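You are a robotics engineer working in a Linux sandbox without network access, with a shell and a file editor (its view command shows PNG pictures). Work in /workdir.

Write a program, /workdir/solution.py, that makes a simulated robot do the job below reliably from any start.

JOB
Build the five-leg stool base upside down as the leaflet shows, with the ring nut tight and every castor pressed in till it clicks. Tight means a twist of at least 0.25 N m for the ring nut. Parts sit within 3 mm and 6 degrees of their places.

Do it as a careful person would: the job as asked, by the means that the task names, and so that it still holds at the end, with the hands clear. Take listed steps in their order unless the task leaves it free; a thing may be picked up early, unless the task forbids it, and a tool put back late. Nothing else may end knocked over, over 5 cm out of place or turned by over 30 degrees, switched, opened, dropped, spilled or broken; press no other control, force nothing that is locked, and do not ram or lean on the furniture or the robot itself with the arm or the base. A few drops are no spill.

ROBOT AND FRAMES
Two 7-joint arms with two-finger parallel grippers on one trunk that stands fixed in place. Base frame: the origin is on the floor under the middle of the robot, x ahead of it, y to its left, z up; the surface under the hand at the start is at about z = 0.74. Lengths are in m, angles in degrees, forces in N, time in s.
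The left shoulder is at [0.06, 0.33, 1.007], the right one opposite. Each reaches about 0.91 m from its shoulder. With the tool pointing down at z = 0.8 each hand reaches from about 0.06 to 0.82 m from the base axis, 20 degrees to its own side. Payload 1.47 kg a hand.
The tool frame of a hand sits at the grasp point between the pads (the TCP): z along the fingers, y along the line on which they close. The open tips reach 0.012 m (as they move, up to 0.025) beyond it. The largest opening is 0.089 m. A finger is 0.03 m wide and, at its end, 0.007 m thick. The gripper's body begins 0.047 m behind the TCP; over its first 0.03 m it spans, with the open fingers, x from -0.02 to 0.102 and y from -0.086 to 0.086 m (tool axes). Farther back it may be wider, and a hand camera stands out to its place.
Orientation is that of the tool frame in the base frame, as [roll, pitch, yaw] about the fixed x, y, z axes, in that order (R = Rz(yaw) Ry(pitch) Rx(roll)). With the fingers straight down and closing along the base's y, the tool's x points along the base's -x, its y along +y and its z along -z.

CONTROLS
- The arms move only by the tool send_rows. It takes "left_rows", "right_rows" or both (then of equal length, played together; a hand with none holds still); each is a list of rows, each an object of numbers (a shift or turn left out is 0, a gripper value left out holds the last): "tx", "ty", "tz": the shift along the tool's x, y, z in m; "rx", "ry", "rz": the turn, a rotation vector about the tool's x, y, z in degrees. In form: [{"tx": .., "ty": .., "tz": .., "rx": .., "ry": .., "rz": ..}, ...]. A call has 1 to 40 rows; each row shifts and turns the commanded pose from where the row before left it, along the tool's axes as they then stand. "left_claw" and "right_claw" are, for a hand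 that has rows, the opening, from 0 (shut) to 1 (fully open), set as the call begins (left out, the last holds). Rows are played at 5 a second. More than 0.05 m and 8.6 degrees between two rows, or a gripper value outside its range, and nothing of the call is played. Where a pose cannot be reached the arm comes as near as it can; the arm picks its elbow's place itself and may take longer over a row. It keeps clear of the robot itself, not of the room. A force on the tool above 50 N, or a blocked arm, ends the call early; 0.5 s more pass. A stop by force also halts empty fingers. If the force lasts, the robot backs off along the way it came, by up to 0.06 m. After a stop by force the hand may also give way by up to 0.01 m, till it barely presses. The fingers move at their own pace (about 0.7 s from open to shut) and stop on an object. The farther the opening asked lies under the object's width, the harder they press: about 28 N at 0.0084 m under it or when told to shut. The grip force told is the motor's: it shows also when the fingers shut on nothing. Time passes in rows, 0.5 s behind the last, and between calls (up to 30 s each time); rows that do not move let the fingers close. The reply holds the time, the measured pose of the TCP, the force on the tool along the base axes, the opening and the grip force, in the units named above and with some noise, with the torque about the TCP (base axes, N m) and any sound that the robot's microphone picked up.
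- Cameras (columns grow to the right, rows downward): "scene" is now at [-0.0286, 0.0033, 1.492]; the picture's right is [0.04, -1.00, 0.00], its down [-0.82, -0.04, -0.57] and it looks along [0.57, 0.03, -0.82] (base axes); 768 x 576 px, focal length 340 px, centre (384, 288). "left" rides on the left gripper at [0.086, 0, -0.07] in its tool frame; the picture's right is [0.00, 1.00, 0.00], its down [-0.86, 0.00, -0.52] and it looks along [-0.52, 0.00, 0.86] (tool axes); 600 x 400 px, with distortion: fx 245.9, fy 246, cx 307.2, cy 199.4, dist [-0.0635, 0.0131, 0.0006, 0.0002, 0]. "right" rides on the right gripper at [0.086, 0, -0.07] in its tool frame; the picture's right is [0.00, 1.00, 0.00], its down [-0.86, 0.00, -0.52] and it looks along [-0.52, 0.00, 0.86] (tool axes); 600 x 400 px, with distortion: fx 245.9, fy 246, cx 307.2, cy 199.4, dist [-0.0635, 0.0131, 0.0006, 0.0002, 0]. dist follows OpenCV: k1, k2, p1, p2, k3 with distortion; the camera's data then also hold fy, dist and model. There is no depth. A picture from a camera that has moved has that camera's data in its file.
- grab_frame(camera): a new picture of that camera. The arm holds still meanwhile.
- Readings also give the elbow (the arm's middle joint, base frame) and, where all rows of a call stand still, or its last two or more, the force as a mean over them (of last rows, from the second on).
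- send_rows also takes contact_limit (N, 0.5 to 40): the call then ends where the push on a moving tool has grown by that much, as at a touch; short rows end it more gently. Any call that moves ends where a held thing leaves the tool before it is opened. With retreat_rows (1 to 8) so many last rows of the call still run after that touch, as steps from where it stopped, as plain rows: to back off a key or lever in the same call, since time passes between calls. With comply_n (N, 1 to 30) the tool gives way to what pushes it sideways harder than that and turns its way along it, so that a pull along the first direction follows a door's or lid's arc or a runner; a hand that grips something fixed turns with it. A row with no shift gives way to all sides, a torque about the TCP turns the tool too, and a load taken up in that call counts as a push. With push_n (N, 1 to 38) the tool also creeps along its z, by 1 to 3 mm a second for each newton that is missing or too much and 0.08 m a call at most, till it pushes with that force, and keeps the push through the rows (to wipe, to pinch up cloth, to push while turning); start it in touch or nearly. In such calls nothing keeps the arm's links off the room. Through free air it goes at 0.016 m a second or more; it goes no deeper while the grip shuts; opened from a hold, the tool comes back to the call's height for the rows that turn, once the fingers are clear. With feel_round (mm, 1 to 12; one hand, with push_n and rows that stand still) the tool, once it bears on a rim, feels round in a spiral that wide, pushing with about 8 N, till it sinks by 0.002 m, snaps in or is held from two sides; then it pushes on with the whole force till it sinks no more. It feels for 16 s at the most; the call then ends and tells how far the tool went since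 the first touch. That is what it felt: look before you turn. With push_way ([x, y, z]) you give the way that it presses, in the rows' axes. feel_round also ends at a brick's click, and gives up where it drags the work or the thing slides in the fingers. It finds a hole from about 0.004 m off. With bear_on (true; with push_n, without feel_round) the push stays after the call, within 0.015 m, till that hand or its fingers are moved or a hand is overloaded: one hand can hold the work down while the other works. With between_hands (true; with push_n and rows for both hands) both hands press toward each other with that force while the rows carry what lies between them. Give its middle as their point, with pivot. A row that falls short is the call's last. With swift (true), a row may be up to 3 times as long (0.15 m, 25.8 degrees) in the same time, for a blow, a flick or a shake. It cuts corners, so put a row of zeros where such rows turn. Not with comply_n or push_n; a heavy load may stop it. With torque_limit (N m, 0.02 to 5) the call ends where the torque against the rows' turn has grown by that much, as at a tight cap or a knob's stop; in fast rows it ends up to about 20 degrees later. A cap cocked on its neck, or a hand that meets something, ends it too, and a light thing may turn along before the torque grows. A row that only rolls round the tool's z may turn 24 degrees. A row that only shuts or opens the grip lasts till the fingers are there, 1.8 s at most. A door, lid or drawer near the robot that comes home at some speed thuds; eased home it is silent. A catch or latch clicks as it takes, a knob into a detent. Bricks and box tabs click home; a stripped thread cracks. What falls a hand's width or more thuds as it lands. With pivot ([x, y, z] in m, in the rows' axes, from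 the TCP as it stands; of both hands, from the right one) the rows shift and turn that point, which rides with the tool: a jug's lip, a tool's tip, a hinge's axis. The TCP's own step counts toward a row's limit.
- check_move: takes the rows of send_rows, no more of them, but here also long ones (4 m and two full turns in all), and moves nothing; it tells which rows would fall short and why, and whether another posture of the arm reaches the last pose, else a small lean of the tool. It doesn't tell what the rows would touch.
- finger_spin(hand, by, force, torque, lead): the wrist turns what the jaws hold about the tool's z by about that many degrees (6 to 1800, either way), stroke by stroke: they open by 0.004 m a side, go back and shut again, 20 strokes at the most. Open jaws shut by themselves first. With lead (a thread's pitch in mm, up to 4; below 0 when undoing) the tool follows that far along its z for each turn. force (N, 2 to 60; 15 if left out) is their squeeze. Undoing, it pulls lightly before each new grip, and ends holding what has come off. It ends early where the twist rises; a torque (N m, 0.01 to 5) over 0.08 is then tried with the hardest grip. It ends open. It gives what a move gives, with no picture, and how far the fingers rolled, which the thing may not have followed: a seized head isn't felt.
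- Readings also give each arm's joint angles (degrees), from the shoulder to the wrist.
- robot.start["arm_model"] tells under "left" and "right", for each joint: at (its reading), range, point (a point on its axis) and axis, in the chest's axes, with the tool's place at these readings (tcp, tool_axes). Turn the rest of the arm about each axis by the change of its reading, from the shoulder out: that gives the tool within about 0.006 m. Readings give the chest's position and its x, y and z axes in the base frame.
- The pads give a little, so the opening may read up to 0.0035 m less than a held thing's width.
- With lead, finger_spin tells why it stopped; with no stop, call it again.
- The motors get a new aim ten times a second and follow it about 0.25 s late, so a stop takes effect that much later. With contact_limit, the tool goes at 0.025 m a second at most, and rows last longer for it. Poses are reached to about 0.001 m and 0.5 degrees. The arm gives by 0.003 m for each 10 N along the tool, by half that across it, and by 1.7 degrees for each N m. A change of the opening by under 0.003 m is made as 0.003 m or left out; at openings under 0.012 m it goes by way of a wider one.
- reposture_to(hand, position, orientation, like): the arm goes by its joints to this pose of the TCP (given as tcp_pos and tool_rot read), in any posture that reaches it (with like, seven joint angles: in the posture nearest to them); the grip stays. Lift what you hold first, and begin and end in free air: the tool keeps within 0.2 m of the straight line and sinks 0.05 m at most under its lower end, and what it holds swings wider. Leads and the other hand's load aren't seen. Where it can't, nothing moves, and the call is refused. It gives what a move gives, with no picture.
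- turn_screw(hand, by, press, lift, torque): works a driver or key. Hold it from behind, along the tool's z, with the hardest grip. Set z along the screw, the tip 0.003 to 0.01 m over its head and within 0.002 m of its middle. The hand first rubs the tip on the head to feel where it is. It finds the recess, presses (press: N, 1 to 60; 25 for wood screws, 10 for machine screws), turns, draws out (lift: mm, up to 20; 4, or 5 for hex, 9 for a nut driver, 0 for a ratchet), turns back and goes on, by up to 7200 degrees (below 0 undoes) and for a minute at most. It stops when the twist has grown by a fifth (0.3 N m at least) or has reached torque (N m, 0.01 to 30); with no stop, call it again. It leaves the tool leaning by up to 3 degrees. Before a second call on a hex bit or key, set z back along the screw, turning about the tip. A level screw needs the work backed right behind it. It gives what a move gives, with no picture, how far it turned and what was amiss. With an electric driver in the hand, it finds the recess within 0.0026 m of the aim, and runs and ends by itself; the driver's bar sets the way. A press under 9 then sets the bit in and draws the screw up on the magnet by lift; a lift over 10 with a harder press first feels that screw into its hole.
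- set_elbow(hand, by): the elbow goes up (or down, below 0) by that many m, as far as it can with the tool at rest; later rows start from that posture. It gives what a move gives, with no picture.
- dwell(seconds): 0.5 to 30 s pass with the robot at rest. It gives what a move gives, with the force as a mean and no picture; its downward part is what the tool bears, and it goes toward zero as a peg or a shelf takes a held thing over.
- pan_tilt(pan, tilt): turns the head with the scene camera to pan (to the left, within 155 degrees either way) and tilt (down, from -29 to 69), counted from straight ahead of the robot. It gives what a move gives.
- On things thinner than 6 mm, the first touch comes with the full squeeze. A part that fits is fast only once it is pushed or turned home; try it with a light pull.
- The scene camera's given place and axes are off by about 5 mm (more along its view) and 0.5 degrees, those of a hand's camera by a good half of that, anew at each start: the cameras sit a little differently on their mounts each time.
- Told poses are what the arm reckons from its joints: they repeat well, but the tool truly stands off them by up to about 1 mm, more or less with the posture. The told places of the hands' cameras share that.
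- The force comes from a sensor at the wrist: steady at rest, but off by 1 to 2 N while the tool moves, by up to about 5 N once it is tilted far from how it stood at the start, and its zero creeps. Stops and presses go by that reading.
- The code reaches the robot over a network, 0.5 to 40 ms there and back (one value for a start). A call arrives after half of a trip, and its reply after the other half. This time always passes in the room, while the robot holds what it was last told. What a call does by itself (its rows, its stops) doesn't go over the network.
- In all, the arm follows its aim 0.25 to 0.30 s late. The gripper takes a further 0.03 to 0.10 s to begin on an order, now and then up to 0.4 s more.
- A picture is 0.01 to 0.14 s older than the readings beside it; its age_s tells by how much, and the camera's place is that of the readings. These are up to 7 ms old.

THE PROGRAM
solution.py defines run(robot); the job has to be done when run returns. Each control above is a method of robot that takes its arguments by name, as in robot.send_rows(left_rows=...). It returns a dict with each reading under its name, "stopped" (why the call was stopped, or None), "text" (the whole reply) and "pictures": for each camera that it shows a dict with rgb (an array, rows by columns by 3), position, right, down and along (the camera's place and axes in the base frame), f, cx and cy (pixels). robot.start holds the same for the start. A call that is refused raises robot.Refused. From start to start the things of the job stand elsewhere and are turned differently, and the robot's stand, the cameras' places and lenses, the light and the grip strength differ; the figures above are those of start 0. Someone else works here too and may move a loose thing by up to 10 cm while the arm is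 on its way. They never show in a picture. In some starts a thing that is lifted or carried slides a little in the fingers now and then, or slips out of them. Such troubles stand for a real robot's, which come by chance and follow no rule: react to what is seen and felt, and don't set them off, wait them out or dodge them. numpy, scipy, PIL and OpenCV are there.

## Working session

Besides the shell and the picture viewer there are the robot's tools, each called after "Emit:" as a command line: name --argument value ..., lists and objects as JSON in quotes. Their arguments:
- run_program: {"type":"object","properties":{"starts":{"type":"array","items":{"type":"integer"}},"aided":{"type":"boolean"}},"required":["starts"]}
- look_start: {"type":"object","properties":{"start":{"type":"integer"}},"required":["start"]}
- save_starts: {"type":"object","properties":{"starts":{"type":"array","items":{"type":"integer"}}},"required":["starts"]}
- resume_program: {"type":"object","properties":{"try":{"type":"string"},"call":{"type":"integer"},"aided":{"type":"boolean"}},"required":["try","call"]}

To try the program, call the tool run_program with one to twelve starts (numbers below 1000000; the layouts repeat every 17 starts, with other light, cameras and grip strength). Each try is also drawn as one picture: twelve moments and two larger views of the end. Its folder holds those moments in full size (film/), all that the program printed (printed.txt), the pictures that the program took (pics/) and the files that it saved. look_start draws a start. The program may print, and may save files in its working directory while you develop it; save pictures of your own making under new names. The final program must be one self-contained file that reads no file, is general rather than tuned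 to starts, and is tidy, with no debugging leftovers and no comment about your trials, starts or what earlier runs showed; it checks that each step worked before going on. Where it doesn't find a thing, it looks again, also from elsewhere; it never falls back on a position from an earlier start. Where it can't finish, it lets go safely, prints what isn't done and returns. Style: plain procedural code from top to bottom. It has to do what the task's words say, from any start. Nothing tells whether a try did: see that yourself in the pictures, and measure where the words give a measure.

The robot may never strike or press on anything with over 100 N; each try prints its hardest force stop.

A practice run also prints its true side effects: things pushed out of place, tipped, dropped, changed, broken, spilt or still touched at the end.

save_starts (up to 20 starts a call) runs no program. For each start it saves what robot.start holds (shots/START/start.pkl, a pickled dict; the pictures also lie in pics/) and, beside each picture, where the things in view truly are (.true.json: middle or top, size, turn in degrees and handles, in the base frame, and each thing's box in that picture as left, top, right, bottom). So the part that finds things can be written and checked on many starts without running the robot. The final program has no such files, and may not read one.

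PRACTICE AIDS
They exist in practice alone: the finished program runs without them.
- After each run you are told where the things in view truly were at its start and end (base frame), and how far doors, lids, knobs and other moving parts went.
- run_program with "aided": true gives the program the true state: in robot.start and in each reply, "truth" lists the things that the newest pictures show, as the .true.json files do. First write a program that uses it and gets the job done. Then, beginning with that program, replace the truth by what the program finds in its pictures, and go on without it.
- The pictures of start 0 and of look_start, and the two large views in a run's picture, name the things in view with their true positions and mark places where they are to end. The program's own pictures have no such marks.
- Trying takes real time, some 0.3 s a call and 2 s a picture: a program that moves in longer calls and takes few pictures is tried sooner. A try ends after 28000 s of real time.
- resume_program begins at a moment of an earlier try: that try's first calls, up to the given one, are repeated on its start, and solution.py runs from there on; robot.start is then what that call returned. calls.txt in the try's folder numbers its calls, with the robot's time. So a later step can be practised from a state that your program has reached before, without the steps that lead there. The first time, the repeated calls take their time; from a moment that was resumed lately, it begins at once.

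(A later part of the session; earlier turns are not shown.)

```bash
cd /workdir && cat src/h_grasps.py src/b_arm.py | head -460
```

```text
# ---------------------------------------------------------------- choosing grasps

ROUND = range(0, 360, 15)
STOP_COST = 4.0


def pinch(frame, width, depth, cost, use="fit", aside=0.0, spare=0.012):
    """A grasp whose pads close on the origin of frame, with the tips depth beyond it.

    Its use is to fit the part, only to carry it, to pass it to the other hand, or to fetch it from a bad place.
    """
    return {"pose": frame @ shift(aside, 0, depth - tip_reach(width)), "width": width, "open": width + spare,
            "cost": cost, "use": use}


def leg_grasps():
    grasps = []
    for x in (0.072, 0.1, 0.13, 0.16):
        width, top, cost = 0.0385 - 0.06 * x, 0.0488 - 0.121 * x, ((x - 0.085) / 0.06) ** 2
        for heading in (180, 0):
            for pitch in (-15, 0, 15, 30, 45):
                frame = downward((x, 0, top - (0.012 if x < 0.11 else 0.008)), heading, pitch)
                use = "fit" if x < 0.08 and 0 <= pitch <= 30 else "carry"
                grasps.append(pinch(frame, width, 0.011, cost + 5 * (heading == 0 and use == "fit"), use))
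    for side in (1, -1):
        frame = shift(0.155, 0.006 * side, 0.015) @ turn(X, -90 * side) @ downward((0, 0, 0), 0)
        grasps.append(pinch(frame, 0.031, 0.011, 1, "pass", spare=0.016))
    return grasps


def insert_grasps():
    grasps = [pinch(downward((0, 0, 0.0283), heading, pitch), 0.0232, 0.007, abs(pitch) / 60)
              for heading in ROUND for pitch in (-15, 0, 15, 30)]
    return grasps + [pinch(downward((0, 0, 0.0283), heading, pitch), 0.0232, 0.005, 1.5, "carry", aside)
                     for heading in ROUND[::2] for pitch in (-50, -35, 45, 60, 80) for aside in (-0.007, 0.007)]


def castor_grasps():
    """By the wheels' faces or treads; those in which the hand's camera doesn't see the stem cost more."""
    grasps = []
    for heading, last_seen in ((180, -15), (0, -30)):
        for pitch in range(-135, 136, 15):
            frame, cost = downward((0.014, 0, 0.059), heading, pitch), min(1, abs(pitch) / 60)
            if abs(pitch) <= 30:
                grasps.append(pinch(frame, 0.048, 0.012, cost + np.clip((pitch - last_seen) / 20, 0, 1.2)))
            else:
                grasps.append(pinch(frame, 0.048, 0.012, cost + (heading == 0) / 2, "carry"))
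            if abs(pitch) <= 105:
                grasps.append(pinch(downward((0.0175, 0, 0.059), heading + 90, pitch), 0.0545, 0.012, 1, "carry"))
    return grasps


GRASPS = {
    "hub": [pinch(downward((0, 0, 0.064), heading, pitch), 0.0385, 0.011, pitch / 60)
            for heading in ROUND for pitch in (0, 15, 30)],
    "leg": leg_grasps(),
    "plate": [pinch(downward((0, 0, 0.012), heading, pitch), 0.052, 0.0058 - pitch / 4000, pitch / 20)
              for heading in ROUND for pitch in (0, 10, 20)],
    "nut": [pinch(downward((0, 0, 0.01), heading, pitch), 0.055, 0.0062 - pitch / 4000, pitch / 20)
            for heading in ROUND for pitch in (0, 10, 20, 35)],
    "insert": insert_grasps(),
    "castor": castor_grasps(),
}
PRESSING = [grasp for grasp in GRASPS["castor"] if grasp["use"] == "fit"]

# Points of each part round which the fingers may close when none of the grasps above can be had.
HANDLES = {"hub": [(0, 0, 0.064)], "plate": [(0, 0, 0.012)], "nut": [(0, 0, 0.01)],
           "leg": [(x, 0, 0.032 - 0.1 * x) for x in (0.02, 0.05, 0.08, 0.11, 0.14, 0.17)] + [(0.2024, 0, 0.028)],
           "insert": [(0, 0, 0.013), (0, 0, 0.028)], "castor": [(0.0192, 0, 0.059), (0, 0, 0.035), (0, 0, 0.015)]}


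def effort(tools, width, things, hands=HANDS):
    """How hard it is for each hand, open to width, to come to each tool pose."""
    _, first, back = np.unique(tools.reshape(-1, 16).round(4) + 0.0, axis=0, return_index=True, return_inverse=True)
    tools, points = tools.reshape(-1, 4, 4)[first], hand_points(width)
    lean = angle_between(tools[:, :3, 2], -Z)
    cost = np.where(lean < 73, (lean / 45) ** 2 + (np.maximum(0, lean - 50) / 7) ** 2, np.inf)
    for backed, need in ((0.0, 0.0005), (0.025, 0.003), (0.05, 0.005), (0.075, 0.008)):
        live = np.isfinite(cost)
        gap = clearance(tools[live] @ shift(z=-backed), points, things)
        cost[live] += np.where(gap > need, (np.maximum(0, need + 0.005 - gap) / 0.005) ** 2, np.inf)
    live, result = np.isfinite(cost), np.array([cost] * len(hands))
    for costs, hand in zip(result, hands):
        costs[live] += postures_for(hand, tools[live], ROBOT["rest"][other(hand)], then=shift(z=0.07) @ tools[live])[1]
        costs += (np.maximum(0, ROBOT["arm"][hand]["side"] * tools[:, 1, 3] - 0.1) / 0.1) ** 2
    return result[:, back.ravel()]


def efforts(frames, grasps, things):
    """The effort for each hand of holding a part at each of these poses with each grasp."""
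    result = np.zeros((len(HANDS), len(frames), len(grasps)))
    widths, poses = (np.array([grasp[key] for grasp in grasps]) for key in ("open", "pose"))
    for width in np.unique(widths):
        tools = np.array(frames)[:, None] @ poses[widths == width]
        result[:, :, widths == width] = effort(tools, width, things).reshape(len(HANDS), len(frames), -1)
    return result + [grasp["cost"] for grasp in grasps]


def pick_efforts(part, grasps, things):
    """The effort of each grasp on a part where it is, for each hand; grasps that failed there count more."""
    cost = efforts([part["pose"]], grasps, things)[:, 0]
    for hand, failed in part["shunned"]:
        tools = part["pose"] @ np.array([grasp["pose"] for grasp in grasps])
        near = (length(tools[:, :3, 3] - failed[:3, 3]) < 0.015) & (np.abs(tools - failed).max((1, 2)) < 0.5)
        cost[HANDS.index(hand), near] += 2
    if holder_of(part):
        cost[HANDS.index(holder_of(part))] = np.inf
        cost[:, ~used_to(grasps, "fit")] = np.inf
    return cost


def fetching_grasps(part):
    """The easiest ways, upright and slanted, in which the pads meet opposite sides of a part as it lies."""
    model, grasps = MODELS[part["kind"]], []
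    turns = pose(part["pose"][:3, :3].T) @ np.array([downward((0, 0, 0), heading, pitch, roll) for heading in ROUND
                                                     for pitch in range(-45, 61, 15) for roll in range(-30, 31, 10)])
    for handle in HANDLES[part["kind"]]:
        near = length(model["skin"] - handle) < 0.045
        points = (model["skin"][near] - handle) @ turns[:, :3, :3]
        normals = model["normals"][near] @ turns[:, :3, :3]
        for depth in (0.011, 0.006):
            between = (np.abs(points[..., 0]) < 0.015) & (points[..., 2] < depth)
            sides = np.array([np.where(between, side * points[..., 1], -1) for side in (1, -1)])
            reach = sides.max(2)
            touch = (sides > reach[..., None] - 0.001)[..., None]
            spots, ways = ((touch * values).sum(2) / touch.sum(2) for values in (points, normals))
            slant, wedge = angle_between(spots[0] - spots[1], Y), length(ways[0] + ways[1]) / 2
            cost = 1.5 + slant / 15 + wedge / 0.15 + length(handle - model["middle"]) / 0.04 + (depth < 0.01)
            for k in np.flatnonzero((slant < 35) & (wedge < 0.3) & (reach.sum(0) < 0.07)):
                frame = shift(*handle) @ turns[k] @ shift(y=(reach[0, k] - reach[1, k]) / 2)
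                width = 0.004 * np.ceil(reach[:, k].sum() / 0.004)
                grasps.append(pinch(frame, width, depth, cost[k], "fetch", spare=0.01))
    cost, by_lean = pick_efforts(part, grasps, things_but()).min(0), [[], [], [], []]
    for k in np.argsort(cost)[:np.isfinite(cost).sum()]:
        chosen = by_lean[int(angle_between((part["pose"] @ grasps[k]["pose"])[:3, 2], -Z) / 20)]
        if len(chosen) < 8 and all(turn_between(grasp["pose"], grasps[k]["pose"]) > 20 for grasp in chosen):
            chosen.append(grasps[k])
    return sum(by_lean, [])


def used_to(grasps, *uses):
    return np.array([grasp["use"] in uses for grasp in grasps], bool)


def holder_of(part):
    return next((hand for hand, held in ROBOT["held"].items() if held is part), None)


# ---------------------------------------------------------------- choosing places

# How parts may be laid down besides upright, each way with a cost if the part topples from it.
LAYINGS = {"castor": [(turn(Y, 49), 0), (turn(Y, -91), 0), (turn(X, 90), 0), (turn(X, -90), 0), (turn(Y, 30), 2.5)],
           "insert": [(np.eye(4), 0), (turn(Y, 81.5), 0), (turn(Y, 120), 2)],
           "nut": [(np.eye(4), 0), (turn(Y, 35), 3)]}


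def place_at(seat, base=None, cost=0.0, uses=("fit",), giver=None):
    """A pose for a part, on another part or in the room, and the grasps with which it may be brought there.

    With a giver, the part is held at that pose for the other hand.
    """
    return {"seat": seat, "base": base, "cost": cost, "uses": uses, "giver": giver}


def pose_of(place):
    return place["seat"] if place["base"] is None else place["base"]["pose"] @ place["seat"]


def table_places(part, things):
    """Places on the table where a part can lie clear of these things: as it rests, or as it lay and may topple."""
    kind = part["kind"]
    solids, skin = without(things, *parts_of(*BOARDS)), MODELS[kind]["skin"][:150]
    lies = LAYINGS.get(kind, [(np.eye(4), 0)])
    if all(angle_between(lie[2, :3], part["pose"][2, :3]) > 8 for lie, _ in lies):
        lies = lies + [(pose(part["pose"][:3, :3]), 9 if kind == "castor" and part["pose"][2, 2] > 0.9 else 3)]
    costs = np.repeat([cost for _, cost in lies], 12)
    lies = np.array([turn(Z, yaw) @ resting(kind, lie, ROOM["table"]) for lie, _ in lies for yaw in ROUND[::2]])
    spots = grid_of(ROOM["front"] + np.arange(0.07, 0.42, 0.02), np.arange(-0.3, 0.58, 0.02), ROOM["table"] + 0.02)
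    spots = spots.reshape(-1, 3)
    score = gap_to(solids, spots, 0.09) - 0.1 * length(spots[:, :2] - [0.45, 0.0])
    places, used = [], 0
    while used < (4 if kind in ("castor", "insert") else 6) and np.isfinite(score.max()):
        spot = spots[score.argmax()]
        frames = grounded(kind, shift(*spot[:2]) @ lies)
        body = apply(frames, skin)
        wider = body + 0.012 * unit((body - spot) * [1, 1, 0])
        good = (np.ptp(floor_under(np.hstack([body, wider])), axis=1) == 0) & (wider[..., 0].min(1) > ROOM["front"])
        good &= (gap_to(solids, body).min(1) > 0.015) & (room_gap(body + 0.05 * Z).min(1) > 0.04)
        places += [place_at(frames[k], None, costs[k], ("fit", "carry", "fetch")) for k in np.flatnonzero(good)]
        used += good.any()
        score[length(spots - spot) < (0.11 if good.any() else 0.03)] = -np.inf
    return places


def stopovers(part):
    """Places where a part can wait to be taken anew: the table or, for a leg on its side, the other hand."""
    places = table_places(part, things_but(part))
    for place in places:
        for earlier in part["stops"]:
            if angle_between(place["seat"][2, :3], earlier[2, :3]) < 15:
                place["cost"] += 1 + 2 * (length((place["seat"] - earlier)[:3, 3]) < 0.08)
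    if part["kind"] == "leg" and abs(part["pose"][2, 2]) < 0.7:
        for yaw in (-25, 0, 25, 155, 180, 205):
            for roll in (-45, 45):
                frame = shift(0.47, 0, ROOM["table"] + 0.16) @ turn(Z, yaw) @ turn(X, roll) @ shift(-0.11)
                places.append(place_at(frame, uses=("pass",), giver="right" if frame[1, 2] > 0 else "left"))
    return places


def place_efforts(places, grasps, things):
    """For each hand, place and grasp: the effort of bringing a part there, and that of taking it from there."""
    takes = efforts([pose_of(place) for place in places], grasps, things)
    gives = takes - [grasp["cost"] for grasp in grasps]
    for k, place in enumerate(places):
        gives[:, k, ~used_to(grasps, *place["uses"])] = np.inf
        if place["giver"]:
            side = HANDS.index(place["giver"])
            gives[1 - side, k] = takes[side, k] = takes[1 - side, k, ~used_to(grasps, "fit")] = np.inf
    return gives + np.array([[place["cost"]] for place in places]), takes


def plan(part, goals):
    """The first carry of the easiest way to a goal: hand, grasp, and stopovers with their costs from there on."""
    grasps, things, stops = GRASPS[part["kind"]], things_but(part), []
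    picks = pick_efforts(part, grasps, things)
    onward = place_efforts(goals, grasps, things)[0].min(1)
    if (picks + onward).min() > STOP_COST + 1.5 and not holder_of(part):
        stops, extra = stopovers(part), fetching_grasps(part)
        if extra:
            grasps, picks = grasps + extra, np.hstack([picks, pick_efforts(part, extra, things)])
            onward = np.hstack([onward, place_efforts(goals, extra, things)[0].min(1)])
    if stops:
        gives, takes = place_efforts(stops, grasps, things)
        for _ in range(4):
            values = (takes + onward[:, None]).min((0, 2)) + STOP_COST
            onward = np.minimum(onward, (gives + values[:, None]).min(1))
        stops = [{**stop, "cost": stop["cost"] + value} for stop, value in zip(stops, values) if np.isfinite(value)]
    total = picks + onward
    if np.isinf(total.min()):
        return None
    side, best = np.unravel_index(total.argmin(), total.shape)
    return HANDS[side], grasps[best], stops


def by_ease(hand, places):
    """The places to which the hand can bring the part as it now holds it, the easiest first."""
    part = ROBOT["held"][hand]
    places = [place for place in places if place["giver"] in (None, hand) and part["grasp"]["use"] in place["uses"]]
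    if not places:
        return []
    tools = np.array([pose_of(place) for place in places]) @ inverse(part["in_hand"])
    cost = effort(tools, part["grasp"]["open"], things_but(), [hand])[0] + [place["cost"] for place in places]
    return [places[k] for k in np.argsort(cost) if np.isfinite(cost[k])]
# ---------------------------------------------------------------- the arms

FULL_OPENING = 0.0889


def command(name, **arguments):
    """Call the robot and keep its readings and what it heard."""
    try:
        reply = getattr(ROBOT["link"], name)(**arguments)
    except ROBOT["link"].Refused as reason:
        raise Failed(f"the robot turned down a move ({reason})") from reason
    ROBOT["heard"] += "".join(line for line in reply["text"].splitlines() if line.startswith("heard"))
    if "left_tcp_pos" in reply:
        ROBOT["now"] = reply
    return reply


def clicked():
    """Whether a castor was heard to snap in, and not to pop out again."""
    return ROBOT["heard"].rfind("snap") > ROBOT["heard"].rfind("pop")


def reading(hand, name):
    return np.array(ROBOT["now"][hand + "_" + name], float)


def tool(hand):
    rotation = Rotation.from_euler("xyz", reading(hand, "tool_rot"), degrees=True)
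    return pose(rotation.as_matrix(), reading(hand, "tcp_pos"))


def joints(hand):
    return np.radians(reading(hand, "joint angles"))


def opening(hand):
    return float(reading(hand, "gripper_width"))


def other(hand):
    return HANDS[hand == "left"]


def shoulder(hand):
    return ROBOT["arm"][hand]["point"][0]


def learn_arms(start):
    chest = pose(np.array(start["chest axes"]).T, start["chest position"])
    for hand in HANDS:
        model = start["arm_model"][hand]
        axes = Rotation.from_matrix(np.array(model["tool_axes"]).T).as_matrix()
        ROBOT["arm"][hand] = {
            "at": np.radians(model["at"]),
            "range": np.radians(model["range"]),
            "point": apply(chest, np.array(model["point"])),
            "axis": unit(np.array(model["axis"]) @ chest[:3, :3].T),
            "tool": chest @ pose(axes, model["tcp"]),
            "side": 1 if hand == "right" else -1,
        }


def forward(hand, postures):
    """Tool poses, joint points and joint axes for a stack of postures."""
    arm = ROBOT["arm"][hand]
    chain = np.tile(np.eye(4), (len(postures), 1, 1))
    points, axes = [], []
    for j, (point, axis) in enumerate(zip(arm["point"], arm["axis"])):
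        points.append(chain[:, :3, :3] @ point + chain[:, :3, 3])
        axes.append(chain[:, :3, :3] @ axis)
        angle = (postures[:, j] - arm["at"][j])[:, None, None]
        cross = np.cross(np.eye(3), axis)
        step = np.tile(np.eye(4), (len(postures), 1, 1))
        step[:, :3, :3] += np.sin(angle) * cross + (1 - np.cos(angle)) * (cross @ cross)
        step[:, :3, 3] = point - step[:, :3, :3] @ point
        chain = chain @ step
    return chain @ arm["tool"], np.stack(points, 1), np.stack(axes, 1)


def settle_joints(hand, targets, postures):
    """Bring postures to the target tool poses with the third joint kept as it is; tells which got there."""
    postures, live = postures.copy(), np.arange(len(postures))
    for _ in range(16):
        tools, points, axes = forward(hand, postures[live])
        miss = Rotation.from_matrix(targets[live, :3, :3] @ tools[:, :3, :3].transpose(0, 2, 1))
        error = np.hstack([targets[live, :3, 3] - tools[:, :3, 3], 0.3 * miss.as_rotvec()])
        rates = np.concatenate([np.cross(axes, tools[:, None, :3, 3] - points), 0.3 * axes], 2)
        rates[:, 2] = 0
        normal = rates.transpose(0, 2, 1) @ rates + 1e-4 * np.eye(6)
        step = (rates @ np.linalg.solve(normal, error[..., None]))[..., 0]
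        postures[live] += step / np.maximum(1, np.abs(step).max(1, keepdims=True) / 0.5)
        postures[:, 3] = np.clip(postures[:, 3], 0.4, np.pi)
        live = live[length(error) > 1e-3]
        if len(live) == 0:
            break
    postures[:, ::2] = (postures[:, ::2] + np.pi) % (2 * np.pi) - np.pi
    return postures, ~np.isin(np.arange(len(postures)), live)


def arm_balls(hand, postures):
    """Balls that cover the arm from the shoulder to the hand: centres and radii."""
    tools, points, axes = forward(hand, postures)
    axes = axes * ROBOT["arm"][hand]["side"]
    root, elbow, wrist = points[:, 0], points[:, 3], points[:, 4]
    tcp, out, along = tools[:, :3, 3], tools[:, :3, 0], tools[:, :3, 2]
    balls = [
        (root + 0.075 * axes[:, 1], 0.06),
        (root + 0.06 * axes[:, 1] + 0.1 * axes[:, 2], 0.06),
        (root + 0.19 * axes[:, 2], 0.055),
        (elbow, 0.06),
        (elbow - 0.075 * axes[:, 3], 0.055),
        (wrist - 0.25 * axes[:, 4] - 0.05 * axes[:, 3], 0.055),
        (wrist - 0.17 * axes[:, 4], 0.05),
        (wrist - 0.08 * axes[:, 4] - 0.015 * axes[:, 5], 0.055),
        (wrist - 0.02 * axes[:, 5], 0.055),
        (wrist + 0.02 * axes[:, 5], 0.05),
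        (tcp - 0.255 * along, 0.05),
        (tcp - 0.19 * along, 0.048),
        (tcp - 0.125 * along, 0.052),
        (tcp - 0.07 * along + 0.08 * out, 0.03),
    ]
    return np.stack([ball[0] for ball in balls], 1), np.array([ball[1] for ball in balls])


def room_gap(points):
    """Distance of points from the table, the walls and the leaflet."""
    x, y, z = np.moveaxis(points, -1, 0)
    behind, aside, _ = np.moveaxis(apply(inverse(ROOM["leaflet"]), points), -1, 0)
    leaflet = np.maximum.reduce([-behind, np.abs(aside) - 0.215, z - ROOM["table"] - 0.28])
    return np.minimum.reduce([z - ROOM["table"], y - ROOM["wall"], ROOM["front"] + 0.72 - x, leaflet])


def arm_gap(hand, postures, beside=None):
    """Least distance of the arm from the room and, given its posture, from the other arm."""
    centres, radii = arm_balls(hand, postures)
    gap = (room_gap(centres) - radii).min(1)
    if beside is not None:
        others, sizes = arm_balls(other(hand), beside[None])
        between = length(centres[:, :, None] - others) - radii[:, None] - sizes
        gap = np.minimum(gap, between.min((1, 2)) - 0.01)
    return gap


def strain(hand, postures, beside=None):
    """How awkward postures are: near a joint's end, stretched, folded or close to the room."""
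    low, high = ROBOT["arm"][hand]["range"].T
    spare = np.degrees(np.minimum(postures - low, high - postures)).min(1)
    angles = np.degrees(postures)
    gap = arm_gap(hand, postures, beside)
    cost = (np.maximum(0, 35 - spare) / 20) ** 2
    cost += (np.maximum(0, 55 - angles[:, 3]) / 20) ** 2
    cost += (np.maximum(0, 25 - np.abs(angles[:, 5])) / 25) ** 2
    cost += (np.maximum(0, 0.06 - gap) / 0.03) ** 2
    cost += (angles[:, 2] / 70) ** 2 + (angles[:, 4] / 150) ** 2
    return np.where((spare > 9) & (gap > 0.015) & (angles[:, 3] > 33), cost, np.inf)


def postures_for(hand, targets, beside=None, near=None, then=None):
    """The easiest posture for each target tool pose, and its strain (inf: out of reach).

    With then, each posture must also lead on smoothly to that tool pose.
    """
    side = ROBOT["arm"][hand]["side"]
    wrists = targets[:, :3, 3] - 0.247 * targets[:, :3, 2] - shoulder(hand)
    best, least = np.zeros((len(targets), 7)), np.full(len(targets), np.inf)
    for seeds in ([(0, 0)], [(0, 85), (0, -85), (35, 0), (-35, 0), (70, 0), (-70, 0)]):
        which = np.repeat(np.flatnonzero((least > 0.6) & (length(wrists) < 0.76)), len(seeds))
        if len(which) == 0:
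            break
        postures = np.resize(np.radians([[0, 10, swing, 90, roll, 70, 0] for swing, roll in seeds]), (len(which), 7))
        postures[:, 0] = side * np.arctan2(wrists[which, 1], wrists[which, 0]) - 0.7 * postures[:, 2]
        rest = forward(hand, postures)[0][:, :3, :3].transpose(0, 2, 1) @ targets[which, :3, :3]
        postures[:, 6] = side * np.arctan2(rest[:, 1, 0] - rest[:, 0, 1], rest[:, 0, 0] + rest[:, 1, 1])
        postures, reached = settle_joints(hand, targets[which], postures)
        cost = np.where(reached, strain(hand, postures, beside), np.inf)
        if then is not None:
            onward, reached = settle_joints(hand, then[which], postures)
            reached &= np.abs(onward - postures).max(1) < 0.8
            cost = np.where(reached, np.maximum(cost, strain(hand, onward, beside)), np.inf)
        if near is not None:
            cost += np.abs(postures - near).max(1) / 5
        for k in np.argsort(cost)[::-1]:
            if cost[k] < least[which[k]]:
                best[which[k]], least[which[k]] = postures[k], cost[k]
    return best, least
```

```bash
cd /workdir && cat src/d_models.py lg.sh dev_common.py stub.py; grep -n "Trouble" runs/027_start16{0,1,5,7,8}/printed.txt | head -90
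```

```text
def hub_pieces():
    pieces = [drum("metal", 62, 0, 46), drum("metal", 19.4, 46, 73.8, 13.85),
              drum("metal", 19.4, 73.8, 75.7, 13.85, top=17.2)]
    for k in range(5):
        at = turn(Z, 72 * k)
        pieces += [brick(None, 34.15, 46.4, 13.15, 7.8, 46, at=at), brick(None, 45, 63, 7.27, 7.8, 46, at=at),
                   brick(None, 60, 61.57, 7.27, 7.8, 46, at=at)]
    return pieces


def leg_pieces():
    return [brick("black", 0, 10.6, 12.43, 9, 45.8), brick("black", 9.6, 29.8, 6.5, 7.8, 45.8),
            brick("black", 28.8, 194, 17.9, 0, 45.3, 12.95, 25.3),
            drum("black", 14.95, 0, 39.8, at=shift(202.4)), drum(None, 8.33, 8, 39.8, at=shift(202.4))]


def castor_pieces():
    axle = shift(19.2, 0, 59) @ turn(X, 90)
    pieces = [drum("steel", 3.5, 0, 2.6, top=5.48, density=0.5), drum("steel", 5.48, 2.6, 27.6, density=0.5),
              drum("black", 10.6, 26.45, 52), drum(None, 26, -23.45, 23.45, at=axle),
              drum("black", 28.65, -23.45, 23.45, 26, arc=(170.2, 310), at=axle),
              drum("black", 11.3, -3.8, 3.8, at=axle), brick("black", 0, 26, 10, -3.8, 3.8, at=axle @ turn(Z, 240))]
    for at in (axle, axle @ turn(X, 180)):
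        pieces += [drum("tyre", 23.9, 4.85, 14, top=25, at=at), drum("tyre", 25, 14, 23.1, top=23.9, at=at),
                   drum("black", 18.9, 22.1, 23.9, at=at)]
    return pieces


def tray_pieces():
    pieces = [brick("wood", -210.4, 210.4, 130.3, 0, 12), brick("wood", -196.4, 168.8, 14.2, 11, 40, at=shift(0, -88)),
              drum("wood", 15.6, 11, 18.3, at=shift(-80, 69))]
    for k in range(5):
        pieces += [drum(None, 5.7, 12, 40, at=shift(84 * k - 182, -88)),
                   drum("wood", 4.2, 11, 22.6, at=shift(84 * k - 168, -17.6))]
    return pieces


MODELS = {
    "hub": build(hub_pieces()),
    "leg": build(leg_pieces()),
    "plate": build([drum("brass", 57.5, 0, 4.1, 19.85), drum("brass", 26, 3, 16, 19.85)]),
    "nut": build([drum("orange", 27.7, 0, 18, 19.6)]),
    "insert": build([drum("white", 7.9, 0, 26.4, 5.8), drum("white", 11.6, 25.4, 31.1, 5.8)]),
    "castor": build(castor_pieces(), density=2.5),
    "tray": build(tray_pieces(), 2),
    "board": build([brick("wood", -210, 210, 125, 0, 12)], 2),
    "leaflet": build([brick("white", 0, 4, 210, 0, 320)], 2),
}

BOARDS = ("tray", "board")
WHEEL = shift(0.0192, 0, 0.059)
RACK_HOLES = np.array([[0.084 * k - 0.182, -0.088, 0.015] for k in range(5)])
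RACK_LEAN = 3  # degrees by which a castor hangs over in the rack
LEG_SEATS = [turn(Z, 72 * k) @ shift(0.035) for k in range(5)]
SOCKET = shift(0.2024)
INSERT_SEAT, CASTOR_SEAT = SOCKET @ shift(z=0.0155), SOCKET @ shift(z=0.0237)


# ---------------------------------------------------------------- the things on the table

def parts_of(*kinds, state=None):
    return [part for part in ROOM["parts"] if part["kind"] in kinds and state in (None, part["state"])]


def loose_parts():
    return parts_of("leg", "plate", "nut", "insert", "castor", state="loose")


def without(things, *parts):
    return [thing for thing in things if not any(thing is part for part in parts)]


def things_but(*parts):
    """Everything on the table, without these parts and what the hands hold."""
    return without(ROOM["parts"], *parts, *ROBOT["held"].values())


def middle_of(part):
    return apply(part["pose"], MODELS[part["kind"]]["middle"][None])[0]


def gap_to(things, points, most=0.04):
    """Distance of points from these things, up to most."""
    gap = np.full(points.shape[:-1], most)
    low = points[..., 2] < ROOM["table"] + 0.14 + most
    spots, nearest = points[low], gap[low]
    for thing in things:
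        model = MODELS[thing["kind"]]
        body = apply(thing["pose"], model["skin"][::5])
        near = ((spots > body.min(0) - most - 0.005) & (spots < body.max(0) + most + 0.005)).all(1)
        nearest[near] = np.minimum(nearest[near], distance_to(model, apply(inverse(thing["pose"]), spots[near])))
    gap[low] = nearest
    return gap


def floor_under(points):
    """The height of the table or the board under each point."""
    flat = points * [1, 1, 0] + (ROOM["table"] + 0.006) * Z
    return ROOM["table"] + 0.012 * (gap_to(parts_of(*BOARDS), flat, 0.002) < 0)


def grounded(kind, frames):
    """Poses lowered or raised till the thing touches the table or a board."""
    skin = apply(frames, MODELS[kind]["skin"][:600])
    result = frames.copy()
    result[..., 2, 3] += np.max(floor_under(skin) - skin[..., 2], -1)
    return result


def riders_of(part):
    """The parts that are fitted to this one."""
    return [thing for thing in ROOM["parts"] if thing["state"] == "built" and thing["base"] is part]


def move(part, frame):
    """Note a part's new pose, and that of everything fitted to it."""
    for rider in riders_of(part):
        move(rider, frame @ inverse(part["pose"]) @ rider["pose"])
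    part["pose"] = frame
#!/bin/bash
# lg.sh run from to
awk -v a=${2:-0} -v b=${3:-99999} '{n=substr($1,2)+0; if($1 !~ /^\[/ || (n>=a && n<=b)) print}' runs/$1/dev.txt | sed -e "s/stopped in row \([0-9]*\) ([a-z]* hand): the force on the tool changed by as much.*/STOP\1/" -e "s/stopped in row \([0-9]*\) ([a-z]* hand): the torque grew.*/TSTOP\1/" -e "s/'//g" -e 's/contact_limit/cl/; s/comply_n/cn/; s/-0\.0\([],]\)/0\1/g; s/\.0\([],]\)/\1/g; s/, / /g; s/   */  /g' | sed -E "s/np.float64\(([^)]*)\)/\1/g; s/^\[([0-9]+) t[0-9]+\] */\1 /; s/ real [0-9]+ cpu [0-9]+//; s/([ \[-])0\./\1./g" | cut -c1-${4:-200}
import pickle, json, glob, sys, time, os, traceback
for f in sorted(glob.glob(SRC+'/[a-z]_*.py')): exec(compile(open(f).read(),f,'exec'))
DEV={'calls':0,'pics':0,'log':open('dev.txt','w',1),'t0':time.time()}
def dlog(*a): print(f"[{DEV['calls']} t{ROBOT['now']['t']:.0f}]",*a,file=DEV['log'])
def r1(x,k=1000): return np.round(np.asarray(x)*k,1).tolist()
def six(T): return r1(T[:3,3])+r1(Rotation.from_matrix(T[:3,:3]).as_rotvec(degrees=True),1)
def dsix(A,B): return r1(B[:3,3]-A[:3,3])+r1(Rotation.from_matrix(B[:3,:3]@A[:3,:3].T).as_rotvec(degrees=True),1)
_command=command
def command(name,**a):
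    DEV['calls']+=1
    if ROBOT['now']['t']>3600: raise RuntimeError('too long')
    try: r=_command(name,**a)
    except Failed as e: dlog('    REFUSED',name,str(e)[:200]); raise
    if name=='grab_frame':
        DEV['pic']=r['pictures'][a['camera']]; DEV['truth']=r.get('truth'); return r
    h=a.get('hand') or ('left' if 'left_rows' in a else 'right')
    extra={k:(np.round(v,2).tolist()) for k,v in a.items() if not k.endswith('rows') and k not in('hand','like','position','orientation')}
    txt=' | '.join(l for l in r['text'].split('\n') if not l.startswith(('left','right','t:','chest','head ')))
    if DEV.get('verbose') and a.get(h+'_rows',[{}])[0] and r['%s_contact_force'%h][2]>3 or r.get('stopped') or name not in('send_rows','reposture_to') or any(k in a for k in('contact_limit','push_n','comply_n','torque_limit')) or 'heard' in r['text'] or 'short' in txt:
        dlog('     ',name if name!='send_rows' else '',h,extra,'F',r1(reading(h,'contact_force'),1),'w',r1(opening(h)),'z',r1(tool(h)[2,3]),'Tz',reading(h,'wrist_torque')[2],txt[:200])
    if name=='reposture_to':
        d=np.abs(np.array(a['like'])-reading(h,'joint angles')).max()
        if d>8: dlog('      POSTURE off by',round(d),h,r1(a['like'],1),r1(reading(h,'joint angles'),1))
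    return r
_make_view=make_view
def make_view(camera,picture):
    v=_make_view(camera,picture); v['call']=DEV['calls']; return v
def gam(rgb,g=0.7): return (255*(rgb[:,:,::-1]/255.)**g).astype(np.uint8)
def shot(view,parts,name='',s=1.5):
    im=cv2.resize(gam(view['rgb']),None,fx=s,fy=s,interpolation=cv2.INTER_CUBIC); cam=camera_of(view)
    for k,part in enumerate(parts):
        T=inverse(cam)@part['pose']; pts,_=seen_edges(view,part['kind'],T,[p for p in parts if p is not part])
        for u in (pixels(view,apply(T,pts))+.5)*s-.5: cv2.circle(im,(int(u[0]*8),int(u[1]*8)),6,((0,0,255),(0,255,0),(255,0,0))[min(k,2)],-1,cv2.LINE_AA,3)
    cv2.putText(im,f"{view['call']} {name}",(5,20),0,.7,(0,255,255),2); cv2.imwrite(f"o{view['call']:04d}{name}.jpg",im)
def slim(v): return {k:x for k,x in v.items() if k not in('paints','slopes')}
def fat(v):
    smooth=cv2.GaussianBlur(v['rgb'].astype(np.float32),(0,0),0.7); v['slopes']=[np.rint(cv2.Sobel(smooth,cv2.CV_32F,dx,1-dx,scale=2)).astype(np.int16) for dx in (1,0)]; return v
def state(): return (DEV['calls'],ROOM,{k:ROBOT[k] for k in ROBOT if k not in('link','now')},{k:x for k,x in ROBOT['now'].items() if k not in('pictures','truth')})
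def checkpoint(name): pickle.dump(state(),open(f'ck_{name}.pkl','wb'))
def restore(robot,path):
    n,room,rob,_=pickle.load(open(path,'rb')); DEV['calls']=n; ROOM.update(room); ROBOT.update(rob); ROBOT['link']=robot; ROBOT['now']=robot.start
def case(name,part,views): pickle.dump((state(),[k for k,p in enumerate(ROOM['parts']) if p is part],[slim(v) for v in views]),open(f"c{DEV['calls']:04d}{name}.pkl",'wb'))
_refit=refit
def refit(*a,**k):
    r=_refit(*a,**k); DEV['shares'].append(round(float(r["share"]),2)); DEV['last']=r; return r
DEV['shares']=[]
_see=see
def see(part,views,*a,**k):
    DEV['shares']=[]; T=part['pose']; case('see',part,views[:4]); ok=_see(part,views,*a,**k)
    dlog('    see',part['kind'],ok,DEV['shares'][:8],dsix(T,part['pose']))
    if views: shot(views[0],[part]+riders_of(part)+[p for p in ROBOT['held'].values() if p is not part],'see')
    return ok
_see_held=see_held
def see_held(hand,view):
    DEV['shares']=[]; p=ROBOT['held'][hand]; T=p['gripped']; case('held',p,[view])
    try: return _see_held(hand,view)
    finally: dlog('    held',p['kind'],DEV['shares'][:1],max(DEV['shares']),dsix(T,p['in_hand']),'w',r1(opening(hand))); shot(view,[p],'held')
_hos=height_over_seat
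def height_over_seat(hand,part,place):
    DEV['shares']=[]; r=_hos(hand,part,place); dlog('    height',part['kind'],r1(r),DEV['shares'],round(DEV['last']['riders'][-1]['share'],2)); return r
_grip=grip
def grip(hand,part,grasp):
    T=part['pose']@grasp['pose']; dlog('  grip',hand,part['kind'],r1(part['pose'][:3,3]),r1(part['pose'][2,:3],1),grasp['use'],'cost %.1f lean %.0f w %.0f'%(grasp['cost'],angle_between(T[:3,2],-Z),1000*grasp['width'])); r=_grip(hand,part,grasp); dlog('    gripped',r,'w',r1(opening(hand))); return r
_line_up=line_up
def line_up(hand,place):
    T=tool_over(hand,place,0); dlog('  line_up',(place['base'] or {}).get('kind'),r1(pose_of(place)[:3,3]),'lean %.0f cost %.1f'%(angle_between(T[:3,2],-Z),place['cost'])); r=_line_up(hand,place); dlog("    offset",r1(offset_from(hand,place))); return r
_lower=lower
def lower(hand,place,*a):
    try: return _lower(hand,place,*a)
    finally:
        dlog('    lowered',r1(offset_from(hand,place)))
        if ROBOT['held'][hand]['kind']=='castor': case('low',ROBOT['held'][hand],[look(hand)])
_ff=full_fit
def full_fit(guess,views,things):
    r=_ff(guess,views,things)
    if any(guess is p for p in ROOM['parts']):
        case('hunt',guess,views); dlog('    fit',guess['kind'],len(views),round(float(r['share']),2),r1(r['pose'][2,:3],1),r.get('firm',''))
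        if guess['kind']=='castor': shot(views[0],[r],'hunt')
    return r
_tamp=tamp
def tamp(part,top,force):
    r=_tamp(part,top,force); dlog('    tamp',part['kind'],r1(r)); return r
_ph=press_home
def press_home(hand,castor,seat,*a):
    dlog('  press',r1(offset_from(hand,seat)),'turn',dsix(pose_of(seat),tool(hand)@castor['in_hand'])[3:]); DEV['verbose']=True
    try: _ph(hand,castor,seat,*a)
    finally: DEV['verbose']=False
def traced(name):
    f=globals()[name]
    def g(*a,**k):
        if name[:4] in('fit_','set_','star','scre','stra'): checkpoint(f"{DEV['calls']:04d}{name}")
        dlog(name.upper(),*[x['kind'] for x in a if isinstance(x,dict) and 'kind' in x],'real %.0f cpu %.0f'%(time.time()-DEV['t0'],time.process_time()))
        try: return f(*a,**k)
        except Failed as e: dlog('FAILED',name,e); raise
    globals()[name]=g
for name in 'survey set_hub fit_leg fit_plate start_nut screw_nut straighten_legs fit_insert fit_castor recover hunt make_room put_aside steady swivel look_again find_stool finish'.split():
    if name in globals(): traced(name)
STEPS=[(globals()[f.__name__],k) for f,k in STEPS]
_survey=survey
def survey():
    _survey(); dlog('room',r1([ROOM['front'],ROOM['wall']]),six(ROOM['leaflet']),[six(m) for m in ROBOT['mount'].values()])
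    for k in COUNTS: dlog('  ',k,*[f"{r1(middle_of(p))}/{p['share']:.2f}{'F'*p['firm']}" for p in parts_of(k)])
_crooked=crooked_legs
def crooked_legs(hub):
    r=_crooked(hub); dlog('    stool',[dsix(hub['pose']@l['seat'],l['pose'])[5] for l in parts_of('leg')],[round(float(f["share"]),2) for f in DEV['last']['riders']]); return r
_put=put
def put(hand,place):
    T=tool_over(hand,place,0); dlog('  put',r1(pose_of(place)[:3,3]),r1(pose_of(place)[2,:3],1),'lean %.0f cost %.1f'%(angle_between(T[:3,2],-Z),place['cost']),place['giver'] or ''); _put(hand,place)
_nf=note_found
def note_found(part,fit): dlog('    found',part['kind'],round(fit['share'],2),dsix(part['pose'],fit['pose']),fit.get('firm')); _nf(part,fit)
_twist=twist_up
def twist_up(hand):
    r=_twist(hand); dlog('    twist_up',r,reading(hand,'wrist_torque'),reading(other(hand),'contact_force')); return r
_run=run
def run(robot):
    try: _run(robot)
    except Exception: dlog(traceback.format_exc()); print(traceback.format_exc()[-400:])
    import resource; dlog('END real %.0f cpu %.0f mem %d'%(time.time()-DEV['t0'],time.process_time(),resource.getrusage(0).ru_maxrss//1024))
SRC='/workdir/src'
exec(open('/workdir/dev_common.py').read())
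runs/027_start160/printed.txt:1:Trouble: the right arm was stopped on its way.
runs/027_start160/printed.txt:2:Trouble: the castor was not gripped well.
runs/027_start160/printed.txt:3:Trouble: the castor did not come up with the hand.
runs/027_start160/printed.txt:4:Trouble: the castor has slid in the fingers.
runs/027_start160/printed.txt:5:Trouble: the castor is not where it was.
runs/027_start161/printed.txt:1:Trouble: the castor has slid in the fingers.
runs/027_start161/printed.txt:2:Trouble: the insert does not show in its socket.
runs/027_start161/printed.txt:3:Trouble: the castor did not turn.
runs/027_start161/printed.txt:4:Trouble: the insert is out of reach.
runs/027_start161/printed.txt:5:Trouble: the insert is out of reach.
runs/027_start161/printed.txt:6:Trouble: the insert is out of reach.
runs/027_start161/printed.txt:7:Trouble: the insert is out of reach.
runs/027_start161/printed.txt:8:Trouble: the insert is out of reach.
runs/027_start161/printed.txt:9:Trouble: the insert is out of reach.
runs/027_start161/printed.txt:10:Trouble: the insert is out of reach.
runs/027_start161/printed.txt:11:Trouble: the insert could not be fitted.
runs/027_start161/printed.txt:12:Trouble: the insert is out of reach.
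runs/027_start161/printed.txt:13:Trouble: the insert is out of reach.
runs/027_start161/printed.txt:14:Trouble: the insert is out of reach.
runs/027_start161/printed.txt:15:Trouble: the insert is out of reach.
runs/027_start161/printed.txt:16:Trouble: the insert is out of reach.
runs/027_start161/printed.txt:17:Trouble: the insert is out of reach.
runs/027_start161/printed.txt:18:Trouble: the insert is out of reach.
runs/027_start161/printed.txt:19:Trouble: the insert could not be fitted.
runs/027_start161/printed.txt:20:Trouble: the insert is out of reach.
runs/027_start161/printed.txt:21:Trouble: the insert is out of reach.
runs/027_start161/printed.txt:22:Trouble: the insert is out of reach.
runs/027_start161/printed.txt:23:Trouble: the insert is out of reach.
runs/027_start161/printed.txt:24:Trouble: the insert is out of reach.
runs/027_start161/printed.txt:25:Trouble: the insert is out of reach.
runs/027_start161/printed.txt:26:Trouble: the insert is out of reach.
runs/027_start161/printed.txt:27:Trouble: the insert could not be fitted.
runs/027_start161/printed.txt:28:Trouble: the insert is out of reach.
runs/027_start161/printed.txt:29:Trouble: the insert is out of reach.
runs/027_start161/printed.txt:30:Trouble: the insert is out of reach.
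runs/027_start161/printed.txt:31:Trouble: the insert is out of reach.
runs/027_start161/printed.txt:32:Trouble: the insert is out of reach.
runs/027_start161/printed.txt:33:Trouble: the insert is out of reach.
runs/027_start161/printed.txt:34:Trouble: the insert is out of reach.
runs/027_start161/printed.txt:35:Trouble: the insert could not be fitted.
runs/027_start161/printed.txt:36:Trouble: the insert is out of reach.
runs/027_start161/printed.txt:37:Trouble: the insert is out of reach.
runs/027_start161/printed.txt:38:Trouble: the insert is out of reach.
runs/027_start161/printed.txt:39:Trouble: the insert is out of reach.
runs/027_start161/printed.txt:40:Trouble: the insert is out of reach.
runs/027_start161/printed.txt:41:Trouble: the insert is out of reach.
runs/027_start161/printed.txt:42:Trouble: the insert is out of reach.
runs/027_start161/printed.txt:43:Trouble: the insert could not be fitted.
runs/027_start161/printed.txt:44:Trouble: the insert is out of reach.
runs/027_start161/printed.txt:45:Trouble: the insert is out of reach.
runs/027_start161/printed.txt:46:Trouble: the insert is out of reach.
runs/027_start161/printed.txt:47:Trouble: the insert is out of reach.
runs/027_start161/printed.txt:48:Trouble: the insert is out of reach.
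runs/027_start165/printed.txt:1:Trouble: the leg does not lie in its place.
runs/027_start165/printed.txt:2:Trouble: the leg did not come up with the hand.
runs/027_start165/printed.txt:3:Trouble: the left hand met something.
runs/027_start165/printed.txt:4:Trouble: the leg did not go in.
runs/027_start165/printed.txt:5:Trouble: the right arm was stopped on its way.
runs/027_start165/printed.txt:6:Trouble: the insert does not show in its socket.
runs/027_start165/printed.txt:7:Trouble: the right hand met something.
runs/027_start165/printed.txt:8:Trouble: the right hand met something.
runs/027_start165/printed.txt:9:Trouble: the right hand met something.
runs/027_start165/printed.txt:10:Trouble: the right hand met something.
runs/027_start167/printed.txt:1:Trouble: the left hand met something.
runs/027_start167/printed.txt:2:Trouble: the castor is not to be found.
runs/027_start168/printed.txt:1:Trouble: the leg was not gripped well.
runs/027_start168/printed.txt:2:Trouble: the insert did not come up with the hand.
runs/027_start168/printed.txt:3:Trouble: the right hand met something.
runs/027_start168/printed.txt:4:Trouble: the right arm was stopped on its way.
```

```bash
cd /workdir && ./lg.sh 027_start161 670 890 220
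```

```text
676 fit castor 4 .52 [-.2 0 1] 
676 found castor .52 [-.1 2.3 -.6 1.3 -.1 -.4] None
676 grip right castor [471.9 -523.9 752.8] [-.2 0 1] fit cost 1.4 lean 6 w 48
680 see castor True [.55] [1.1 .3 .4 0 -.4 1]
682 right {cl: 5} F [.4 -.5 -.1] w 59.7 z 820.8 Tz .02 
683 gripped True w 48.0
686 line_up leg [756.5 -144.2 764] lean 15 cost .0
688 held castor [.49] .49 [2.8 -.3 -1.1 .8 .1 -.3] w 48.0
688 see leg True [.53] [-1.8 .1 0 0 0 .8]
691 held castor [.5] .5 [2.4 -.2 -.9 .8 .1 -.2] w 48.0
694 held castor [.49] .49 [2.8 -.1 -.7 .8 .1 -.3] w 48.0
694 offset [-.1 0 59.7]
694 FAILED fit_castor the insert does not show in its socket
694 RECOVER castor
695 dwell right {seconds: 1} F [.4 -.8 -.8] w 48.0 z 892.8 Tz .03 
696 right {cl: 7} F [.5 -.7 -.9] w 48.0 z 942.8 Tz .02 
696 FIND_STOOL
706 see hub True [.64] [0 .5 0 0 0 -.3]
708 put [573 -154 744] [-.8 0 .7] lean 34 cost .0 
710 held castor [.43] .43 [1.8 .5 -1.7 .3 0 -.3] w 48.0
712 right {cl: 3} F [-.1 -.5 -1.2] w 48.0 z 781.9 Tz -.03 STOP15
714 HUNT castor
726 fit castor 4 .53 [-.8 0 .6] 
726 found castor .53 [-1.8 .7 .8 1 3.4 -.5] None
726 FIT_CASTOR castor
726 HUNT insert
737 fit insert 3 .76 [0 0 1] True
737 found insert .76 [.4 2.9 .4 0 0 0] True
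737 FIT_INSERT insert
737 grip right castor [571.2 -153.3 744.8] [-.8 0 .6] fit cost .5 lean 22 w 48
741 see castor True [.52] [.2 .1 1.1 0 -.6 .1]
743 right {cl: 5} F [-.2 -.5 -.2] w 59.3 z 780.9 Tz -.02 
744 gripped True w 48.0
747 line_up leg [488.4 -224.3 764.1] lean 30 cost .0
749 held castor [.53] .53 [.2 1.1 0 -.4 .5 -.2] w 48.0
749 see leg True [.54] [1.8 3 0 0 0 .3]
752 held castor [.52] .52 [.5 1.3 -.2 -.5 .4 -.3] w 48.0
752 see leg True [.51] [.1 .1 0 0 0 0]
755 held castor [.52] .52 [.2 1.3 -.1 -.4 .4 -.2] w 48.0
755 see leg True [.54] [0 -.2 0 0 0 0]
755 offset [.2 -.4 59.7]
757 right {cl: 5 cn: 2} F [-.4 -.8 1.3] w 48.0 z 834.2 Tz -.02 STOP11
757 lowered [.2 .2 1.3]
759 press [.3 .3 1.4] turn [0 0 .2]
760 right {} F [-3.8 -2.8 15.3] w 48.0 z 833.8 Tz .02 
761 right {} F [-5.4 -2.8 22.1] w 48.0 z 833.1 Tz .05 heard: snap
764 FIT_CASTOR castor
764 HUNT castor
776 fit castor 4 .57 [0 1 0] 
776 found castor .57 [-2.2 -.8 -.9 -.3 -1.2 -2] None
776 grip right castor [746.7 -513.1 775.4] [0 1 0] carry cost 1.0 lean 1 w 54
780 see castor True [.55] [0 .8 1.6 .1 0 -.3]
782 right {cl: 5} F [.1 -.7 0] w 65.9 z 787.8 Tz .01 
783 gripped True w 54.2
786 put [634.5 -234.5 764] [0 1 0] lean 0 cost 13.4 
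788 held castor [.46] .46 [-.8 .4 -.4 .3 -.7 0] w 54.2
790 right {cl: 3} F [.2 -.6 .1] w 54.2 z 776.2 Tz .01 STOP14
792 HUNT castor
804 fit castor 4 .55 [0 1 0] 
804 found castor .55 [.5 .1 -.4 .9 .2 -.2] None
804 grip right castor [635 -234.4 763.6] [0 1 0] carry cost 1.0 lean 44 w 54
808 see castor True [.61] [.4 .3 1.3 .1 -.2 .1]
810 right {cl: 5} F [.1 -.6 .5] w 65.5 z 772.7 Tz -.01 
811 gripped True w 54.2
814 REFUSED reposture_to the robot turned down a move (it found no way there; nothing moved)
816 line_up leg [755.9 -144.6 764] lean 45 cost 6.2
818 held castor [.68] .68 [-2.2 1.9 -.3 -.1 -.1 .4] w 54.2
818 see leg True [.5] [-1.2 2.4 0 0 0 .4]
821 held castor [.67] .67 [-1.9 1.9 -.5 -.1 0 .4] w 54.2
821 see leg True [.52] [.5 0 0 0 0 -.2]
824 held castor [.67] .67 [-2 1.3 -.6 -.2 -.1 .3] w 54.2
824 see leg True [.58] [.3 .2 0 0 0 -.2]
827 held castor [.69] .69 [-1.9 1.4 -.6 -.1 -.1 .3] w 54.2
827 see leg True [.57] [.1 .5 0 0 0 -.1]
827 offset [0 -.5 59.6]
829 right {cl: 5 cn: 2} F [-1.6 -.5 4.1] w 54.2 z 829.6 Tz -.03 
829 lowered [-.4 .7 1.5]
833 SWIVEL castor
833 grip right castor [755.6 -141.5 765.5] [0 0 1] fit cost .5 lean 30 w 48
838 see castor True [.53] [-1.2 -1.7 0 0 0 -.2]
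840 right {cl: 5} F [.7 -.9 -.1] w 60.5 z 833.7 Tz .1 
841 gripped True w 48.4
842 FAILED swivel the castor did not turn
842 FAILED fit_castor the castor did not turn
842 RECOVER castor
843 dwell right {seconds: 1} F [.7 -.9 .4] w 48.4 z 833.9 Tz .07 
844 right {cl: 7} F [.8 -.8 -.6] w 48.4 z 883.2 Tz .05 
844 FIND_STOOL
854 see hub True [.62] [1 -.9 -.1 0 0 -.4]
856 put [618 -232 744] [-.8 0 .7] lean 19 cost .0 
858 held castor [.5] .5 [2.7 -.6 .1 .8 .2 .4] w 48.4
860 right {cl: 3} F [.5 -.8 .6] w 48.0 z 782.6 Tz -.02 STOP14
862 HUNT castor
874 fit castor 4 .52 [-.8 0 .6] 
874 found castor .52 [.6 .3 -.1 -2.5 0 .9] None
874 FIT_CASTOR castor
874 HUNT insert
885 fit insert 3 .76 [0 0 1] 
885 found insert .42 [-1.3 5.6 56.9 175 -11.9 5] False
885 FIT_INSERT insert
885 MAKE_ROOM insert
885 FAILED make_room the insert is out of reach
885 FAILED fit_insert the insert is out of reach
885 RECOVER insert
886 dwell right {seconds: 1} F [1 -1 -.8] w 62.0 z 858.7 Tz .18 
888 FIND_STOOL
  File "<string>" line 116 in run
  File "/workdir/src/j_job.py" line 443 in run
  persist(step next_part(kind))
  ~~~~~~~^^^^^^^^^^^^^^^^^^^^^^^
  File "/workdir/src/j_job.py" line 111 in persist
  return step(part)
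  File "<string>" line 93 in g
  File "/workdir/src/j_job.py" line 367 in fit_castor
  check_inserts(castor)
  ~~~~~~~~~~~~~^^^^^^^^
  File "/workdir/src/j_job.py" line 315 in check_inserts
  persist(fit_insert insert)
  ~~~~~~~^^^^^^^^^^^^^^^^^^^^
  File "/workdir/src/j_job.py" line 110 in persist
  recover(part attempt in (2 5))
  ~~~~~~~^^^^^^^^^^^^^^^^^^^^^^^^^
  File "<string>" line 93 in g
  File "/workdir/src/i_handling.py" line 353 in recover
  draw_back()
  ~~~~~~~~~^^
  File "/workdir/src/i_handling.py" line 347 in draw_back
  back_off(hand max(opening(hand) + .012 .04))
  ~~~~~~~~^^^^^^^^^^^^^^^^^^^^^^^^^^^^^^^^^^^^^^^^
  File "/workdir/src/i_handling.py" line 103 in back_off
  glide(hand tool(hand) @ shift(z=-.065))
  ~~~~~^^^^^^^^^^^^^^^^^^^^^^^^^^^^^^^^^^^^
  File "/workdir/src/g_motion.py" line 48 in glide
  return play(hand rows_between(tool(hand) target step) + [{}] **options)
  File "/workdir/src/g_motion.py" line 44 in play
  return command("send_rows" **{hand + "_rows": rows} **options)["stopped"]
  ~~~~~~~^^^^^^^^^^^^^^^^^^^^^^^^^^^^^^^^^^^^^^^^^^^^^^^^^^
  File "<string>" line 11 in command
RuntimeError: too long
```

```bash
cd /workdir && grep -n "FAILED" runs/027_start165/dev.txt | cut -c1-150; grep -n "FAILED" runs/027_start167/dev.txt | cut -c1-150; grep -n "FAILED" runs/027_start160/dev.txt | cut -c1-150;  grep -n "FAILED" runs/027_start168/dev.txt | cut -c1-150
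```

```text
57:[139 t229] FAILED fit_leg the leg does not lie in its place
72:[170 t272] FAILED fit_leg the leg did not come up with the hand
116:[249 t384] FAILED fit_leg the left hand met something
164:[341 t564] FAILED fit_leg the leg did not go in
370:[786 t1263] FAILED fit_castor the right arm was stopped on its way
463:[1036 t1711] FAILED fit_castor the insert does not show in its socket
537:[1193 t1964] FAILED fit_castor the right hand met something
552:[1228 t2026] FAILED fit_castor the right hand met something
569:[1303 t2135] FAILED fit_castor the right hand met something
584:[1338 t2196] FAILED fit_castor the right hand met something
92:[199 t292] FAILED fit_leg the left hand met something
307:[683 t1064] FAILED hunt the castor is not to be found
308:[683 t1064] FAILED fit_castor the castor is not to be found
310:[613 t950] FAILED fit_castor the right arm was stopped on its way
331:[673 t1076] FAILED fit_castor the castor was not gripped well
350:[755 t1188] FAILED fit_castor the castor did not come up with the hand
392:[860 t1393] FAILED fit_castor the castor has slid in the fingers
442:[981 t1635] FAILED fit_castor the castor is not where it was
87:[181 t270] FAILED fit_leg the leg was not gripped well
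178:[394 t637] FAILED fit_insert the insert did not come up with the hand
244:[519 t818] FAILED fit_insert the right hand met something
375:[774 t1196] FAILED fit_castor the right arm was stopped on its way
```

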